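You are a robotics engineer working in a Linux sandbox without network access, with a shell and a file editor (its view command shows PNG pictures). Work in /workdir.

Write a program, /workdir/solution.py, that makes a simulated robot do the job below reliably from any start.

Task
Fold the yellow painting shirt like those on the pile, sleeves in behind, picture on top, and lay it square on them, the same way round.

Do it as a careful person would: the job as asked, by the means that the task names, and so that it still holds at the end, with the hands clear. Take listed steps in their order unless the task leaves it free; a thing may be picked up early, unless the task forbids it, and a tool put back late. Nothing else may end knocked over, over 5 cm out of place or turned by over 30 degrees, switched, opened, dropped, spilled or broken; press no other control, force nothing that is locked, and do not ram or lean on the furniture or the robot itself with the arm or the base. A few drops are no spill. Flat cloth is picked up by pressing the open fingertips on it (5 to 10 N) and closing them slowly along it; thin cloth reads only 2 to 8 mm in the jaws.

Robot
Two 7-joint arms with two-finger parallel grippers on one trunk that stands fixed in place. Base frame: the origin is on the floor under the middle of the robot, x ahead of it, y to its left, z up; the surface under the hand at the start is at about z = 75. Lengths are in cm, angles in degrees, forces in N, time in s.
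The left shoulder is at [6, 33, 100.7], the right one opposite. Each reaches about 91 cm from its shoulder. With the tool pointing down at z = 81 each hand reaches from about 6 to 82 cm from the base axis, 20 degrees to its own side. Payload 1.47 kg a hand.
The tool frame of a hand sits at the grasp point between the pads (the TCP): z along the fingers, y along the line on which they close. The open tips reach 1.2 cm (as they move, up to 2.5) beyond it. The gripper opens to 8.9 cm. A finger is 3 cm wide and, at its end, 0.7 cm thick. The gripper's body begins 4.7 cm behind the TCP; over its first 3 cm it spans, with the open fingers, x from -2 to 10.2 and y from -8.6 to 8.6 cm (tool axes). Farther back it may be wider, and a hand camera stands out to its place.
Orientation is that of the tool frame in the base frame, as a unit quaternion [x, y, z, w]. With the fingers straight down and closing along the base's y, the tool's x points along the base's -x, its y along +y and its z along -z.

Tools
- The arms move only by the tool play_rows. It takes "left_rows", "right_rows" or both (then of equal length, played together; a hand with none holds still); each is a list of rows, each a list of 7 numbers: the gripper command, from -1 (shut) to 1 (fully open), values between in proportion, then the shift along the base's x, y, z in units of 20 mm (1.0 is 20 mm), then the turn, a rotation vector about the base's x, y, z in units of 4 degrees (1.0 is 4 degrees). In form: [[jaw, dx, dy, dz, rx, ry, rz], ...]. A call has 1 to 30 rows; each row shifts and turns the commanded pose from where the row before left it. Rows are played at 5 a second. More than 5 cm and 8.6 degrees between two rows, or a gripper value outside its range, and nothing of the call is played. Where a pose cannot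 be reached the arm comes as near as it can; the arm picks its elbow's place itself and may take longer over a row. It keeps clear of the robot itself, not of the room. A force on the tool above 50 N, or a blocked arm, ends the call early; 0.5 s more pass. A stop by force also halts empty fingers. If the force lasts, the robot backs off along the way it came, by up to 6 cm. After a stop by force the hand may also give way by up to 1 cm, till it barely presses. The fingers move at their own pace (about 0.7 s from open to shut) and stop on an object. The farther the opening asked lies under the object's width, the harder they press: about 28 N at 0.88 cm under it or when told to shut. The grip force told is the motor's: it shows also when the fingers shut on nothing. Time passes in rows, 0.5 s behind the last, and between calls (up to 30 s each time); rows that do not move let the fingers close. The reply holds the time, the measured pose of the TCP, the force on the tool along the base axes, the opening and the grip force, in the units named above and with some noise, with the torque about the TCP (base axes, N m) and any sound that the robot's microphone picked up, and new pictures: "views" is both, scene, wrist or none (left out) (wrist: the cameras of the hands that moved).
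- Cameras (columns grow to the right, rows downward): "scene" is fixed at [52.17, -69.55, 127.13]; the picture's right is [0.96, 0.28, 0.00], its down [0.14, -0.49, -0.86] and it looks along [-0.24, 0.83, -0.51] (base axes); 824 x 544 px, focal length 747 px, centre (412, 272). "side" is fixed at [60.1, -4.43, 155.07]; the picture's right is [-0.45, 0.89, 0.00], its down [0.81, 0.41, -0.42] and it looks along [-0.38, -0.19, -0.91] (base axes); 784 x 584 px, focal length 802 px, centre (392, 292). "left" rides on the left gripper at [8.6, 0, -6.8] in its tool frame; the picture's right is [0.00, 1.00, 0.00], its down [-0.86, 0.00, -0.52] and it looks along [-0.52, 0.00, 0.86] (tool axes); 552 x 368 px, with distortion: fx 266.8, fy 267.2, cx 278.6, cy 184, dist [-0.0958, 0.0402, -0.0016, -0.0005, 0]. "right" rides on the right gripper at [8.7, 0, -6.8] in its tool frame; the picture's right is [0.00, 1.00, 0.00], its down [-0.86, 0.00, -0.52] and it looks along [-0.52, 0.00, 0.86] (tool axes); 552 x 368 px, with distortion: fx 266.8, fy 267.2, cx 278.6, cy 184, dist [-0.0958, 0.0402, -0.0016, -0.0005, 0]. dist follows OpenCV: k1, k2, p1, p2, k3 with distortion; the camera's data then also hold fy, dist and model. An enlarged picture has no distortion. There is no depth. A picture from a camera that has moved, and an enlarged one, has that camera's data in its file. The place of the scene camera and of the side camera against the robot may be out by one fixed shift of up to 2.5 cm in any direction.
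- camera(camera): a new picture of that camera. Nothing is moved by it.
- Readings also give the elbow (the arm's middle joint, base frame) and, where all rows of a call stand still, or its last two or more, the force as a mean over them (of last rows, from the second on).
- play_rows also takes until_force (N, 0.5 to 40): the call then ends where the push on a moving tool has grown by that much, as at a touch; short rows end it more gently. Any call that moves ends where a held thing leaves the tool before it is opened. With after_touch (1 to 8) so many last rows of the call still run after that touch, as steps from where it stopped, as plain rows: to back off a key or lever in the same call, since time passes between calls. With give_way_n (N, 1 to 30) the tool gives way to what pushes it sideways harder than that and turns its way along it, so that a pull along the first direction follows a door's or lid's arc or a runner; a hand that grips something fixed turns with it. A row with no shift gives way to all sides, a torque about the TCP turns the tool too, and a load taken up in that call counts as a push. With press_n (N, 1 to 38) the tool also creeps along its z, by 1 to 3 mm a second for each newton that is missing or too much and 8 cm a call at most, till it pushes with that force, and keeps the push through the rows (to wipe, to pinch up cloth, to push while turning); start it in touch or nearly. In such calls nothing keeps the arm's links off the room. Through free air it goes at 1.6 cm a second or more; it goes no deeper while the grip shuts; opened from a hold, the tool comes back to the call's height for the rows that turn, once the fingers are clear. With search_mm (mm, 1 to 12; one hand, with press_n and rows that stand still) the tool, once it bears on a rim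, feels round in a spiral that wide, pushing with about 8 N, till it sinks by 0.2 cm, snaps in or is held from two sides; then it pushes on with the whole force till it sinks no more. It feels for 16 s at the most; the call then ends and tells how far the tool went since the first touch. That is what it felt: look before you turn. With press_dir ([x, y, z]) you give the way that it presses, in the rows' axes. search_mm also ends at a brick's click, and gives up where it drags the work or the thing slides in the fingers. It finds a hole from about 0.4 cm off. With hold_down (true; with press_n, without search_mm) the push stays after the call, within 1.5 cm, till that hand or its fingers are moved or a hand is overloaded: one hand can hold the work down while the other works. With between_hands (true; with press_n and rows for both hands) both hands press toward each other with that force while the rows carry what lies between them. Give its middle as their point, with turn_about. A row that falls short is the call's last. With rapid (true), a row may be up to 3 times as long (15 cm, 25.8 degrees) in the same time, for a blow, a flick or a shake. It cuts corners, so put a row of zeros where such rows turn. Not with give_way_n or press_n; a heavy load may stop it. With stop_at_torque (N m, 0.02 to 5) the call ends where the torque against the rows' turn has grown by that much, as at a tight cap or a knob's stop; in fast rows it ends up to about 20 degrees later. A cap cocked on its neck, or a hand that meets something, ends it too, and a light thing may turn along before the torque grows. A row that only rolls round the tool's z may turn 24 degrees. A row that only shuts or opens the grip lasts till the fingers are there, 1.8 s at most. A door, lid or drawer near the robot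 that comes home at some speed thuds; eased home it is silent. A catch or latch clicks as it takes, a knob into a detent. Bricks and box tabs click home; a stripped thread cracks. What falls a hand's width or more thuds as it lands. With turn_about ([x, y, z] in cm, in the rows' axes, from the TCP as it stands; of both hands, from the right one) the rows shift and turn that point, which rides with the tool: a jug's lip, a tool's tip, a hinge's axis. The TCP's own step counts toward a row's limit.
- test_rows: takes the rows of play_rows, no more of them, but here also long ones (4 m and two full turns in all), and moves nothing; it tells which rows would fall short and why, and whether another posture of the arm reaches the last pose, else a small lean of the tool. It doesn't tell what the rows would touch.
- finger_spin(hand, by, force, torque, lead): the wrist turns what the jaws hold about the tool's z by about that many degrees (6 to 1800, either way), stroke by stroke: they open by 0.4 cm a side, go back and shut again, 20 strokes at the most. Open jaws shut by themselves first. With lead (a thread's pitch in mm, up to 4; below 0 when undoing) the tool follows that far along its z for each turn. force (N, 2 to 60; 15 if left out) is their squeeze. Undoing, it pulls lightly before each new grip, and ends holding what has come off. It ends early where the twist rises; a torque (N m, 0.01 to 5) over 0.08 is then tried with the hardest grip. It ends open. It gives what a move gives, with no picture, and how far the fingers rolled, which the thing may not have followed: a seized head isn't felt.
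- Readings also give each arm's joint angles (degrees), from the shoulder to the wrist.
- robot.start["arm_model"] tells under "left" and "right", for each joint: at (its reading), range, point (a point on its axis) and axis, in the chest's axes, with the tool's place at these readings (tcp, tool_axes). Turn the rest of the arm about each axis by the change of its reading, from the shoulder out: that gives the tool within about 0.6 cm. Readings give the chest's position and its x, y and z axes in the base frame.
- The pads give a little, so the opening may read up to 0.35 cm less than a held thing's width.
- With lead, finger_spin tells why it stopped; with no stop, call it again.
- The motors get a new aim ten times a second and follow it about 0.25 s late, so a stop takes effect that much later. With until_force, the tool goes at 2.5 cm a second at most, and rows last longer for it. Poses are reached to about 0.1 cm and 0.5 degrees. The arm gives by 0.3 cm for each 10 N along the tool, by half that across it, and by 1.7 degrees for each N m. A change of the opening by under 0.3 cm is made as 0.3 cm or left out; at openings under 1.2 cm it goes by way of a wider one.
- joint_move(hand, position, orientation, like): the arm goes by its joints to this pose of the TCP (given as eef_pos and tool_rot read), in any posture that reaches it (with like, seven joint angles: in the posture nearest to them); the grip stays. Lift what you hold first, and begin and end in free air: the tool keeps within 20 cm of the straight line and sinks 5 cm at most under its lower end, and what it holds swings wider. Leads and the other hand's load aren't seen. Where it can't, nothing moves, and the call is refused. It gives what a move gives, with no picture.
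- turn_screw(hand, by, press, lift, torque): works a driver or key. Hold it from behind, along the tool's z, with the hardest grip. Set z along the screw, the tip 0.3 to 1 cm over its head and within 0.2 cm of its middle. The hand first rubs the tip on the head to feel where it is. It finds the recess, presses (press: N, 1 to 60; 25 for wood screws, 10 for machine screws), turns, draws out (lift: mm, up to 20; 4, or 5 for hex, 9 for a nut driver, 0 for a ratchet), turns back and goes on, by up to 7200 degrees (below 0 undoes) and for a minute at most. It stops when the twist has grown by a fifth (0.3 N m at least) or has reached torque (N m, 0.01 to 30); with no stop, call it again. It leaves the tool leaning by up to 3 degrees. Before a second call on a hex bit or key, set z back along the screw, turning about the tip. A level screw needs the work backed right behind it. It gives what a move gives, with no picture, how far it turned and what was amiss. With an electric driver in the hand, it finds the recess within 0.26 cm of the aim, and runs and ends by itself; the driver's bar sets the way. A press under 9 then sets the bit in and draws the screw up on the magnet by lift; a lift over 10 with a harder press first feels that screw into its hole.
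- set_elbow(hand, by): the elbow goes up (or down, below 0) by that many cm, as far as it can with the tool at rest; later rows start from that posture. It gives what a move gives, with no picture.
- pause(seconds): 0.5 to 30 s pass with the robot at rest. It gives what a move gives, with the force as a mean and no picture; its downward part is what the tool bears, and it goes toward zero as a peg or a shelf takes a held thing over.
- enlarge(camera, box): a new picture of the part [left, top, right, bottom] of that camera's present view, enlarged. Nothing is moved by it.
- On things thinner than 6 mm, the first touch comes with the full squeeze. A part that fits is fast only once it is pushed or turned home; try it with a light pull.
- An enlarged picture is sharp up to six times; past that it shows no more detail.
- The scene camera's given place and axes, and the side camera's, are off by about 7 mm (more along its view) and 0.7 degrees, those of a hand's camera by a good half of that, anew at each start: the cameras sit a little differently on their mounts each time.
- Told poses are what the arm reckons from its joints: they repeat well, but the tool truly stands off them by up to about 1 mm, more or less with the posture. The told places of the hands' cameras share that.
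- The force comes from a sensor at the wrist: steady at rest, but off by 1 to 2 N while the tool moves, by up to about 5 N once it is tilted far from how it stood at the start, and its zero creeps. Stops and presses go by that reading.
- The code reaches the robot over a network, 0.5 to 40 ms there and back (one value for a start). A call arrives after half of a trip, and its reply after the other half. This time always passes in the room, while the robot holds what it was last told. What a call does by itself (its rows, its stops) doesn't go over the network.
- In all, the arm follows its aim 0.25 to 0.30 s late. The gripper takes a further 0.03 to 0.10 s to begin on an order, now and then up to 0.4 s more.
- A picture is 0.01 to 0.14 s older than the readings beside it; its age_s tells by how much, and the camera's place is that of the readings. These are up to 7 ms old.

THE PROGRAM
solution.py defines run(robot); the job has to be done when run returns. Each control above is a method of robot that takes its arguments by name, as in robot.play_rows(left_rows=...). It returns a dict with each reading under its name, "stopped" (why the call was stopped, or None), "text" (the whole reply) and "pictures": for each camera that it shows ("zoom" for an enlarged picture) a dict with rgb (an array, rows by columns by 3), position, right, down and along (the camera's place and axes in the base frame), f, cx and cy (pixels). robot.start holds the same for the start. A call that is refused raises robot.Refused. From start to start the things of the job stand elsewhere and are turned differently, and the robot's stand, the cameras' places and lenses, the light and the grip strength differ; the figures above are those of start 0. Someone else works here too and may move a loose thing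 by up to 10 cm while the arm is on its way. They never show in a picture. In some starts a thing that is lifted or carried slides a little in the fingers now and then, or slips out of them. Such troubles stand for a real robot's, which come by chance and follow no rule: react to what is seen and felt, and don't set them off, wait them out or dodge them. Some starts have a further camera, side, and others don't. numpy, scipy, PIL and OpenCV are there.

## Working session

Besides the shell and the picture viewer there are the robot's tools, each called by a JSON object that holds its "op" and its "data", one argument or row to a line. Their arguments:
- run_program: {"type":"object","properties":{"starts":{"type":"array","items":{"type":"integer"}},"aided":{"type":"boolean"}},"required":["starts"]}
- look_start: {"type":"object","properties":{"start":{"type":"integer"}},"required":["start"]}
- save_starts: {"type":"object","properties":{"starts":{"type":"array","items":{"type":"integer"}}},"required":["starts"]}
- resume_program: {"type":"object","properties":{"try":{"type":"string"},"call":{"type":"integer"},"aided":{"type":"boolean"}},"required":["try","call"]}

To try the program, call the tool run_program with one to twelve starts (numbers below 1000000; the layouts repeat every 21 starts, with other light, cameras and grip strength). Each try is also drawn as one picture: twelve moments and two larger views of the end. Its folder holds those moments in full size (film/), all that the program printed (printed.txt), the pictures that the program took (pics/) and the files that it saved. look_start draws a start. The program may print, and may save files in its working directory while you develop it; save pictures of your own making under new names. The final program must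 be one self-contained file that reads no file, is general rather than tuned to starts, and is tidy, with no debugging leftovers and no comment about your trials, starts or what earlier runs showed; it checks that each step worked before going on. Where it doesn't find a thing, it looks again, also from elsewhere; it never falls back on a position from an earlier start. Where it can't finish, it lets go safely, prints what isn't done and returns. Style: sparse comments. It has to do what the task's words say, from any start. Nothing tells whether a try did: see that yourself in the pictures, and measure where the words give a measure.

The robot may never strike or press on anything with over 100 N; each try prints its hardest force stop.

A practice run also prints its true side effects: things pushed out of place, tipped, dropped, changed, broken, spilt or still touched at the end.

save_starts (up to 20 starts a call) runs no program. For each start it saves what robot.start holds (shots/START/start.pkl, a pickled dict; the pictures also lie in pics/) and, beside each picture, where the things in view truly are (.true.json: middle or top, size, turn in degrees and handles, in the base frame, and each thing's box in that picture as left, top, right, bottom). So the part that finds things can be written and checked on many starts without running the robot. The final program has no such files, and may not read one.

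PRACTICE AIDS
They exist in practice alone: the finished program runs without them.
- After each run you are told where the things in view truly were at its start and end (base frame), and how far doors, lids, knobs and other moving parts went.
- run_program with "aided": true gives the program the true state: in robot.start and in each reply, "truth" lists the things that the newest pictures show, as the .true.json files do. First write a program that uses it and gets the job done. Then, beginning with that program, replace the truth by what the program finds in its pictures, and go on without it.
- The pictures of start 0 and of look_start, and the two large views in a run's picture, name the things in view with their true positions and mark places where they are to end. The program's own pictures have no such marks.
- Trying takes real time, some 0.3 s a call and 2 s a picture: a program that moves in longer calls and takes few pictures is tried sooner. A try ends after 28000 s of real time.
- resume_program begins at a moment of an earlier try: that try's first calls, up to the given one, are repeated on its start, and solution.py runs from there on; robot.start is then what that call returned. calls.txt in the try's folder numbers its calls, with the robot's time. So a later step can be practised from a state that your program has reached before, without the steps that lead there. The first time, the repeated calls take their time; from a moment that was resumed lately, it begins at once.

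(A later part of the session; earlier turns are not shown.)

```bash
cd /workdir; wc -l dev/core.py dev/job.py; cat dev/core.py
```

```text
  516 dev/core.py
  521 dev/job.py
 1037 total
"""Spreads the crumpled shirt face down, folds it and lays it on the pile. Lengths in cm, angles in degrees."""
import itertools

import cv2
import numpy as np
from scipy.spatial.transform import Rotation

HANDS = ("left", "right")
SIDE = {"left": 1, "right": -1}
OTHER = {"left": "right", "right": "left"}
SHOULDER = {h: np.array([6.0, 33.0 * SIDE[h], 100.7]) for h in HANDS}
WRIST_SPAN = (22.5, 62.5)
FULL_OPEN = 8.9
TIP = 2.45

# In tool axes, from the shut fingertips.
CAMERA_AT = np.array([8.65, 0.0, -9.25])
CAMERA_TILT = 31.1
HAND_CORNERS = np.array([[-2, 7, -7], [-2, -7, -7], [4, 7, -7], [4, -7, -7], [11, 2, -8], [11, -2, -8], [-6, 0, -11]])
HAND_BALLS = np.array([[0, 0, -2.5, 3], [0, 4.5, -7.5, 3], [0, -4.5, -7.5, 3], [8.7, 0, -10, 3], [-4, 0, -13.5, 3],
                       [0, 0, -12.5, 5.5], [0, 0, -20.5, 5.5], [0, 0, -28.5, 6.5]])

TABLE = 75.0
HEM = 31.6
LENGTH = 43.5
CUFF = 9.8
BITE = 3.0
CELL = 0.2


class Trouble(Exception):
    """A step did not work out."""


# ---------------------------------------------------------------- geometry

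def unit(v):
    v = np.asarray(v, float)
    return v / max(np.linalg.norm(v), 1e-9)


def heading(deg):
    return np.array([np.cos(np.radians(deg)), np.sin(np.radians(deg))])


def bearing(v):
    return float(np.degrees(np.arctan2(v[1], v[0])))


def wrap(deg, period=360):
    return (deg + period / 2) % period - period / 2


def dist(a, b):
    return float(np.linalg.norm(np.subtract(a, b)))


def signed_area(polygon):
    x, y = np.asarray(polygon).T
    return float(x @ np.roll(y, -1) - y @ np.roll(x, -1)) / 2


def centroid(polygon):
    m = cv2.moments(np.asarray(polygon, np.float32))
    return np.array([m["m10"], m["m01"]]) / m["m00"]


def depth_in(polygon, point):
    return cv2.pointPolygonTest(np.asarray(polygon, np.float32), (float(point[0]), float(point[1])), True)


def hull(points):
    return cv2.convexHull(np.asarray(points, np.float32))[:, 0].astype(float)


def overlap(a, b):
    return cv2.intersectConvexConvex(np.float32(a), np.float32(b))[0] > 0


class Frame:
    """A place on the table with a size: u points to the collar, v to the left of that."""

    def __init__(self, origin, turn, size=(0, 0)):
        self.origin, self.turn, self.size = np.asarray(origin, float), turn, np.asarray(size, float)
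        self.u, self.v = heading(turn), heading(turn + 90)

    def world(self, points):
        return self.origin + np.asarray(points, float) @ [self.u, self.v]

    def local(self, points):
        return (np.asarray(points, float) - self.origin) @ np.transpose([self.u, self.v])

    def corners(self, margin=0.0):
        return self.world(np.array([(1, 1), (-1, 1), (-1, -1), (1, -1)]) * (self.size / 2 + margin))

    def pushed(self, way, length, turn):
        chord = length * np.sinc(turn / 360) * heading(self.turn + way + turn / 2)
        return Frame(self.origin + chord, self.turn + turn, self.size)


# ---------------------------------------------------------------- arms
# A pose is [x, y, z, az, tx, ty, opening]: the place of the shut fingertips, the bearing of the hand's
# camera side, and the lean by which the fingertips swing away from straight down.

def orientation(az, tx=0.0, ty=0.0):
    return Rotation.from_rotvec([ty, -tx, 0], degrees=True) * Rotation.from_euler("ZX", [az, 180], degrees=True)


def finger_axis(lean):
    size = np.radians(np.linalg.norm(lean))
    return np.r_[unit(lean) * np.sin(size), -np.cos(size)]


def heel(lean):
    """Where the fingertips' middle is when their lower corner stands on the origin."""
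    tilt = np.linalg.norm(lean)
    return 1.5 * np.r_[unit(lean) * np.cos(np.radians(tilt)) * min(1, tilt / 40), np.sin(np.radians(tilt))]


def outward(hand, p):
    return bearing(np.asarray(p)[:2] - SHOULDER[hand][:2])


def radius(hand, p):
    return dist(np.asarray(p)[:2], SHOULDER[hand][:2])


def wrist_of(hand, p, lean):
    z = finger_axis(lean)
    arm = np.asarray(p) - SHOULDER[hand] - 27.15 * z
    return SHOULDER[hand] + arm - 7.6 * unit(arm - z * (arm @ z))


def strain(hand, p, lean):
    """By how much a pose puts the wrist too far from the shoulder, or (below 0) too near."""
    span = dist(wrist_of(hand, p, lean), SHOULDER[hand])
    return span - np.clip(span, *WRIST_SPAN)


def within_reach(hand, pose):
    """The pose, leant as far as the arm needs to get there, with the hand's body clear of the table."""
    pose = pose.copy()
    out = heading(outward(hand, pose))
    now = strain(hand, pose[:3], pose[4:6])
    while now and np.linalg.norm(pose[4:6]) < 75:
        lean = pose[4:6] + np.sign(now) * out
        then = strain(hand, pose[:3], lean)
        if abs(then) >= abs(now):
            break
        pose[4:6], now = lean, then
    pose[2] = max(pose[2], TABLE + 0.7 - orientation(*pose[3:6]).apply(HAND_CORNERS)[:, 2].min())
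    return pose


def arm_balls(hand, p, az, lean):
    """Centres and radii of balls that cover hand and forearm."""
    wrist = wrist_of(hand, p, lean)
    line = wrist - SHOULDER[hand]
    span = min(np.linalg.norm(line), 64.8)
    along = (span ** 2 + 29.8 ** 2 - 35.1 ** 2) / (2 * span)
    up = unit([0, 0, 1] - unit(line) * unit(line)[2])
    elbow = SHOULDER[hand] + unit(line) * along + up * np.sqrt(max(29.8 ** 2 - along ** 2, 0))
    forearm = [np.r_[wrist + (elbow - wrist) * t, 6.5] for t in np.linspace(0, 1, 5)]
    return np.vstack([np.c_[p + orientation(az, *lean).apply(HAND_BALLS[:, :3]), HAND_BALLS[:, 3]], forearm])


def gap(balls, others):
    apart = np.linalg.norm(balls[:, None, :3] - others[:, :3], axis=2)
    return float(np.min(apart - balls[:, 3:] - others[:, 3]))


def each(hands, **fields):
    return {h: dict(fields) for h in hands}


def parked(hand):
    return dict(p=np.r_[SHOULDER[hand][:2] + [32, 12 * SIDE[hand]], TABLE + 34], az=20 * SIDE[hand], lean=(0, 0))


def viewing_pose(hand, target, height):
    """Pose whose camera has the target in the part of its picture that the fingers leave free."""
    az = outward(hand, target)
    for back in np.arange(0, 45, 2.0):
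        eye = np.r_[target[:2] - back * heading(az), TABLE + height]
        lean = heading(az) * (CAMERA_TILT - 9.5 + np.degrees(np.arctan2(back, height)))
        p = eye - orientation(az, *lean).apply(CAMERA_AT)
        if strain(hand, p, lean) <= 0:
            break
    return dict(p=p, az=az, lean=lean, w=FULL_OPEN)


class Arms:
    FIELDS = {"p": slice(0, 3), "xy": slice(0, 2), "z": 2, "az": 3, "lean": slice(4, 6), "w": 6}

    def __init__(self, robot):
        self.robot = robot
        self.reply = robot.start
        self.pose = {}
        for h in HANDS:
            self._read_pose(h)

    def _read_pose(self, hand):
        z = self.rotation(hand).as_matrix()[:, 2]
        lean = unit(z[:2]) * np.degrees(np.arccos(np.clip(-z[2], -1, 1)))
        upright = Rotation.from_rotvec([-lean[1], lean[0], 0], degrees=True) * self.rotation(hand)
        wound = outward(hand, self.tip(hand)) + SIDE[hand] * self.reply[hand + "_joint angles"][6]
        az = wound + wrap(bearing(upright.as_matrix()[:, 0]) - wound)
        opening = 0.0 if self.reply[hand + "_gripper_force"] > 5 else self.reply[hand + "_gripper_width"]
        self.pose[hand] = np.r_[self.tip(hand), az, lean, opening]

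    def rotation(self, hand):
        return Rotation.from_quat(self.reply[hand + "_tool_rot"])

    def tip(self, hand):
        return self.reply[hand + "_eef_pos"] + self.rotation(hand).apply([0, 0, TIP])

    def holds(self, hand):
        return self.pose[hand][6] < 0.1 and self.reply[hand + "_gripper_width"] > 0.08

    def _sample(self, ways, speed, spin):
        hands = [h for h in HANDS if any(h in way for way in ways)]
        now = {h: np.r_[self.tip(h), self.pose[h][3:]] for h in hands}
        track = {h: [] for h in hands}
        for way in ways:
            goal = {h: now[h].copy() for h in hands}
            for h in hands:
                for key, value in way.get(h, {}).items():
                    if key == "by":
                        goal[h][:3] += value
                    else:
                        goal[h][self.FIELDS[key]] = value
            count = way.get("rows", 1)
            if "rows" not in way:
                for h in hands:
                    change = within_reach(h, goal[h]) - within_reach(h, now[h])
                    seconds = max(np.linalg.norm(change[:3]) / way.get("speed", speed), np.linalg.norm(change[3:6]) / spin)
                    count = max(count, int(np.ceil(5 * seconds)))
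            for h in hands:
                track[h] += [within_reach(h, now[h] + (goal[h] - now[h]) * (i + 1) / count) for i in range(count)]
            now = goal
        return track

    def _rows(self, hand, poses, scale):
        p, turn = np.array(self.reply[hand + "_eef_pos"], float), self.rotation(hand)
        rows = []
        for pose in poses:
            shift = pose[:3] - TIP * finger_axis(pose[4:6]) - p
            shift *= min(1, scale * 4.95 / max(1e-6, np.linalg.norm(shift)))
            spin = (orientation(*pose[3:6]) * turn.inv()).as_rotvec(degrees=True)
            spin *= min(1, scale * 8.55 / max(1e-6, np.linalg.norm(spin)))
            jaw = np.clip(2 * pose[6] / FULL_OPEN - 1, -1, 1)
            rows.append([float(v) for v in (jaw, *shift / 2, *spin / 4)])
            p, turn = p + shift, Rotation.from_rotvec(spin, degrees=True) * turn
        return rows

    def move(self, *ways, speed=23.0, **options):
        """Plays waypoints {hand: {field: value}}; tells whether all were played."""
        scale = 2 if options.get("rapid") else 1
        track = self._sample(ways, speed, 39 * scale)
        for first in range(0, len(next(iter(track.values()))), 30):
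            part = {h: poses[first:first + 30] for h, poses in track.items()}
            rows = {h + "_rows": self._rows(h, poses, scale) for h, poses in part.items()}
            self.reply = self.robot.play_rows(**rows, **options)
            for h, poses in part.items():
                self.pose[h] = poses[-1]
                if self.reply["stopped"]:
                    self._read_pose(h)
            if self.reply["stopped"]:
                return False
        return True

    def _straighten(self, hand, pose):
        """Goes to a pose by the joints, in the plain elbow-up posture."""
        out = outward(hand, pose)
        like = [-SIDE[hand] * out, -10, 0, 100, 0, 80, SIDE[hand] * (pose[3] - out)]
        try:
            self.reply = self.robot.joint_move(
                hand=hand, position=(pose[:3] - TIP * finger_axis(pose[4:6])).tolist(),
                orientation=orientation(*pose[3:6]).as_quat().tolist(), like=[float(v) for v in like])
        except self.robot.Refused:
            return
        self._read_pose(hand)

    def fly(self, poses):
        """Brings empty hands to poses through free air."""
        for h in poses:
            joints = self.reply[h + "_joint angles"]
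            if max(abs(joints[0]) - 40, abs(joints[2]), abs(joints[4])) > 85:
                self.move({h: parked(h)}, speed=35, rapid=True)
                self._straighten(h, self.pose[h])
        for _ in range(3):
            if self.move(poses, speed=35, rapid=True) and all(dist(self.tip(h), self.pose[h][:3]) < 1.5 for h in poses):
                return
            for h in poses:
                self._read_pose(h)
            self.move(each(poses, by=[0, 0, 5]), {h: parked(h) for h in poses})
            for h in poses:
                self._straighten(h, self.pose[h])
        raise Trouble("an arm does not get to its place")

    def picture(self, hand, box=None):
        if box is None:
            return self.robot.camera(camera=hand)["pictures"][hand]
        return self.robot.enlarge(camera=hand, box=list(box))["pictures"]["zoom"]


def pinch_options(hand, grip, slack, wall, facing):
    """Poses in which the shut fingertips stand on a grip (spot, way inward), with their cost."""
    spot, inward = grip
    out = outward(hand, spot)
    options = []
    for turn in range(-180, 180, 15):
        az = out + wrap(bearing(inward) + 90 + turn - out)
        if abs(wrap(turn, 180)) > slack or abs(az - out) > 135:
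            continue
        for size in (0, -8, 8, -15, 15, -21, 22, 29, 36, 43, 50):
            lean = heading(az) * size
            p = np.r_[spot, TABLE] + heel(lean)
            if strain(hand, p, lean) or strain(hand, p + [0, 0, 3], lean):
                continue
            balls = arm_balls(hand, p, az, lean)
            if np.max(balls[:, 0] + balls[:, 3]) < wall:
                cost = 0.6 * abs(wrap(turn, 180)) + 0.7 * abs(size) + 0.15 * abs(az - (out if facing is None else facing))
                options.append((cost, {hand: dict(p=p, az=az, lean=lean)}, balls))
    return options


def plan_pinch(grips, slack, wall, facing=None):
    """Cost and poses for {hand: grip}, with the two arms clear of each other."""
    options = [pinch_options(h, grip, slack, wall, facing) for h, grip in grips.items()]
    for choice in sorted(itertools.product(*options), key=lambda choice: sum(option[0] for option in choice)):
        costs, poses, balls = zip(*choice)
        if len(choice) == 1 or gap(*balls) > 1:
            return sum(costs), {**poses[0], **poses[-1]}
    return np.inf, None


# ---------------------------------------------------------------- cameras

def project(pic, points):
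    ray = np.asarray(points, float) - pic["position"]
    depth = np.maximum(ray @ pic["along"], 1e-3)
    x, y = np.clip(ray @ pic["right"] / depth, -1.6, 1.6), np.clip(ray @ pic["down"] / depth, -1.6, 1.6)
    if "dist" in pic:
        k1, k2, p1, p2, k3 = pic["dist"]
        r = x * x + y * y
        x, y = x * k + 2 * p1 * x * y + p2 * (r + 2 * x * x), y * k + p1 * (r + 2 * y * y) + 2 * p2 * x * y
    return np.stack([pic["cx"] + pic["f"] * x, pic["cy"] + pic.get("fy", pic["f"]) * y], -1)


def colour_ratios(rgb):
    log = np.log(cv2.GaussianBlur(rgb.astype(np.float32), (0, 0), 0.8) + 4)
    return log[..., 0] - log[..., 1], log[..., 1] - log[..., 2], log[..., 1]


def disc(cm):
    size = 2 * int(round(cm / CELL)) + 1
    return cv2.getStructuringElement(cv2.MORPH_ELLIPSE, (size, size))


class View:
    """A picture redrawn as a map of a level plane; rows run along x, columns along y."""

    def __init__(self, pic, centre, height, half=50.0):
        self.pic, self.height = pic, height
        self.eye = np.asarray(pic["position"], float)
        self.origin = np.asarray(centre, float)[:2] - half
        steps = np.arange(int(2 * half / CELL)) * CELL
        x, y = np.meshgrid(steps + self.origin[0], steps + self.origin[1], indexing="ij")
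        self.xy = np.stack([x, y], -1)
        uv = project(pic, np.dstack([x, y, np.full_like(x, height)])).astype(np.float32)
        red, yellow, light = colour_ratios(pic["rgb"])
        lit = light > np.percentile(light, 60) - 0.85
        top = lit & (red < np.percentile(red[lit], 15))
        layers = np.dstack([red - np.median(red[top]), yellow - np.median(yellow[top]), lit]).astype(np.float32)
        red, yellow, lit = np.moveaxis(cv2.remap(layers, uv[..., 0], uv[..., 1], cv2.INTER_LINEAR), -1, 0)
        self.cloth = (red + 0.4 * yellow > 0.33) & ((lit > 0.9) | (yellow > 0.4))
        self.seen = (lit > 0.9) | self.cloth
        self.pink = self.cloth & (red > 0.4) & (yellow < 0.2)
        self.table = self.seen & (red - 0.4 * yellow < 0.1) & ~self.cloth

    def cells(self, points):
        return (np.asarray(points) - self.origin)[..., ::-1] / CELL

    def fill(self, polygon):
        mask = np.zeros(self.cloth.shape, np.uint8)
        cv2.fillPoly(mask, [np.round(self.cells(polygon) * 16).astype(np.int32)], 1, shift=4)
        return mask

    def sample(self, layer, points):
        at = self.cells(points).astype(np.float32)
        return cv2.remap(layer, at[..., 0], at[..., 1], cv2.INTER_LINEAR, borderMode=cv2.BORDER_REPLICATE)

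    def scale(self, height):
        """How much larger things at another height show in this map."""
        return (self.eye[2] - self.height) / (self.eye[2] - height)

    def hidden_by(self, polygon, top):
        seen_at = [self.eye[:2] + (polygon - self.eye[:2]) * self.scale(z) for z in (TABLE, top)]
        return self.fill(hull(np.vstack(seen_at))) > 0

    def outlines(self, mask, least=60.0, neck=0.4):
        """Anticlockwise outlines of a mask's patches, largest first."""
        mask = cv2.morphologyEx(mask.astype(np.uint8), cv2.MORPH_OPEN, disc(neck))
        found = cv2.findContours(mask, cv2.RETR_EXTERNAL, cv2.CHAIN_APPROX_NONE)[0]
        found = [c[:, 0, ::-1] * CELL + self.origin for c in found if cv2.contourArea(c) * CELL ** 2 > least]
        return sorted((c if signed_area(c) > 0 else c[::-1] for c in found), key=signed_area, reverse=True)

    def whole(self, outline):
        rim = cv2.dilate(self.fill(outline), disc(1.2)) > cv2.dilate(self.fill(outline), disc(0.6))
        return np.count_nonzero(rim & ~self.seen) * CELL ** 2 < 1.5

    def print_on(self, outline):
        """The points of the shirt's pink picture that show inside an outline."""
        pink = cv2.morphologyEx(self.pink.astype(np.uint8), cv2.MORPH_OPEN, disc(0.4))
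        return self.xy[(pink & self.fill(outline)) > 0]

    def block(self, outline, turn, foot):
        """The frame of a folded garment whose top lies in this map's plane and whose sides go down to foot."""
        axes = Frame(self.eye[:2], turn)
        low, high = axes.local(outline).min(0), axes.local(outline).max(0)
        low, high = np.where(low > 0, low / self.scale(foot), low), np.where(high < 0, high / self.scale(foot), high)
        return Frame(axes.world((low + high) / 2), turn, high - low + CELL)


# ---------------------------------------------------------------- shapes

def side_at(points, u, side, spread=1.5):
    """How far an outline, given in the shirt's frame, reaches to one side at a place along it."""
    return np.max(side * points[abs(points[:, 0] - u) < spread, 1], initial=-99)


def end_at(points, v, end, spread=1.5):
    return end * side_at(points[:, ::-1], v, end, spread)


def fit_shape(view, outline, rim, body, turn=None):
    """Misfits and frames, best first, in which the rim points lie on the outline and the body points inside it."""
    inside = view.fill(outline)
    depth = CELL * (cv2.distanceTransform(inside, cv2.DIST_L2, 5) - cv2.distanceTransform(1 - inside, cv2.DIST_L2, 5))
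    model = np.array(rim + body) @ [1, 1j]

    def misfit(poses):
        at = (poses[:, :2] @ [1, 1j])[:, None] + np.exp(1j * np.radians(poses[:, 2:])) * model
        on, within = np.split(view.sample(depth, np.stack([at.real, at.imag], -1)), [len(rim)], axis=1)
        askew = 0 if turn is None else abs(wrap(poses[:, 2] - turn)) > 35
        return np.sqrt(np.minimum(on ** 2, 25).mean(1)) + 0.5 * np.clip(-within, 0, 5).mean(1) + 5 * askew

    span = int(0.3 * np.ptp(model.imag) / CELL)
    chords = np.roll(outline, -span, 0) - np.roll(outline, span, 0)
    seeds = np.c_[outline, np.degrees(np.arctan2(chords[:, 1], chords[:, 0])) + 90][::span // 4]
    steps = np.array(list(itertools.product(range(-2, 3), repeat=3))) * [1, 1, 60 / span ** 0.75]
    fits = []
    for pose in seeds[np.argsort(misfit(seeds))[:14]]:
        for size in (1.0, 0.5, 0.25, 0.1):
            pose = pose + size * steps[np.argmin(misfit(pose + size * steps))]
        fits.append((misfit(pose[None])[0], Frame(pose[:2], pose[2])))
    return sorted(fits, key=lambda fit: fit[0])


def find_hem(view, outline, expected):
    """The frame on the hem's middle, if the hem lies open; a rough fit will do where it was expected."""
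    rim = [(0, v) for v in np.linspace(-14.5, 14.5, 11)] + list(itertools.product(np.linspace(1.5, 17, 6), (HEM / 2, -HEM / 2)))
    body = list(itertools.product(np.linspace(6, 24, 4), np.linspace(-12, 12, 4)))
    for turn, limit in ((None, 0.5), (expected, 0.5 if expected is None else 1.2)):
        error, hem = fit_shape(view, outline, rim, body, turn)[0]
        if error < limit:
            return hem
    return None


def find_cuffs(view, outline):
    """The upper corners of sleeve ends that lie open, best first."""
    fits = []
    for s in (1, -1):
        rim = [(0, v) for v in np.linspace(-4.2, 4.2, 5)] + [(u, s * (CUFF / 2 + 0.08 * u)) for u in range(1, 12, 2)]
        rim += [(u, -s * (CUFF / 2 + 0.15 * u)) for u in (1, 2, 3)]
        body = list(itertools.product((3, 7, 11, 15), (-3, 0, 3)))
        fits += [(error, cuff.world([0, s * CUFF / 2])) for error, cuff in fit_shape(view, outline, rim, body)]
    return [corner for error, corner in sorted(fits, key=lambda fit: fit[0]) if error < 0.47]


def find_neck(shirt, outline):
    """The point midway between the collar's two corners."""
    points = shirt.local(outline)
    middle = points[points[:, 0] > points[:, 0].max() - 1.5, 1]
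    points = points[abs(points[:, 1] - np.clip((middle.min() + middle.max()) / 2, -2, 2)) < 9]
    return shirt.world(np.mean([points[np.argmax(points[:, 0] + 0.25 * s * points[:, 1])] for s in (1, -1)], 0))


def side_grip(hem, outline, side, inset=2.0):
    """Grip across a side edge, next to the hem's corner."""
    points = hem.local(outline)
    near = points[points[:, 0] < 7]
    u = near[np.argmax(side * near[:, 1] - near[:, 0]), 0] + inset
    return hem.world([u, side * (side_at(points, u, side) - BITE)]), -side * hem.v


def end_grip(shirt, outline, v, end):
    """Grip across the hem's edge (end -1) or the shoulders' edge (end 1)."""
    return shirt.world([end_at(shirt.local(outline), v, end) - end * BITE, v]), -end * shirt.u


def tip_grip(outline, tip):
    inward = unit(outline[np.linalg.norm(outline - tip, axis=1) < 7].mean(0) - tip + 0.01 * (centroid(outline) - tip))
    return tip + BITE * inward, inward


def lies_flat(hem, outline):
    points = hem.local(outline)
    sides = np.array([[side_at(points, u, s, 0.5) for u in range(4, 21, 4)] for s in (1, -1)])
    sleeves = np.array([side_at(points, 32, s, 7) for s in (1, -1)])
    tops = np.array([[end_at(points, s * v, 1) for v in (5, 11)] for s in (1, -1)])
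    return (np.all(abs(sides - HEM / 2) < 1.3) and np.all(sleeves > HEM / 2 + 2.5)
            and np.all(abs(tops - [LENGTH, LENGTH - 2.5]) < 2.2) and np.all(abs(tops[0] - tops[1]) < 1.8))
```

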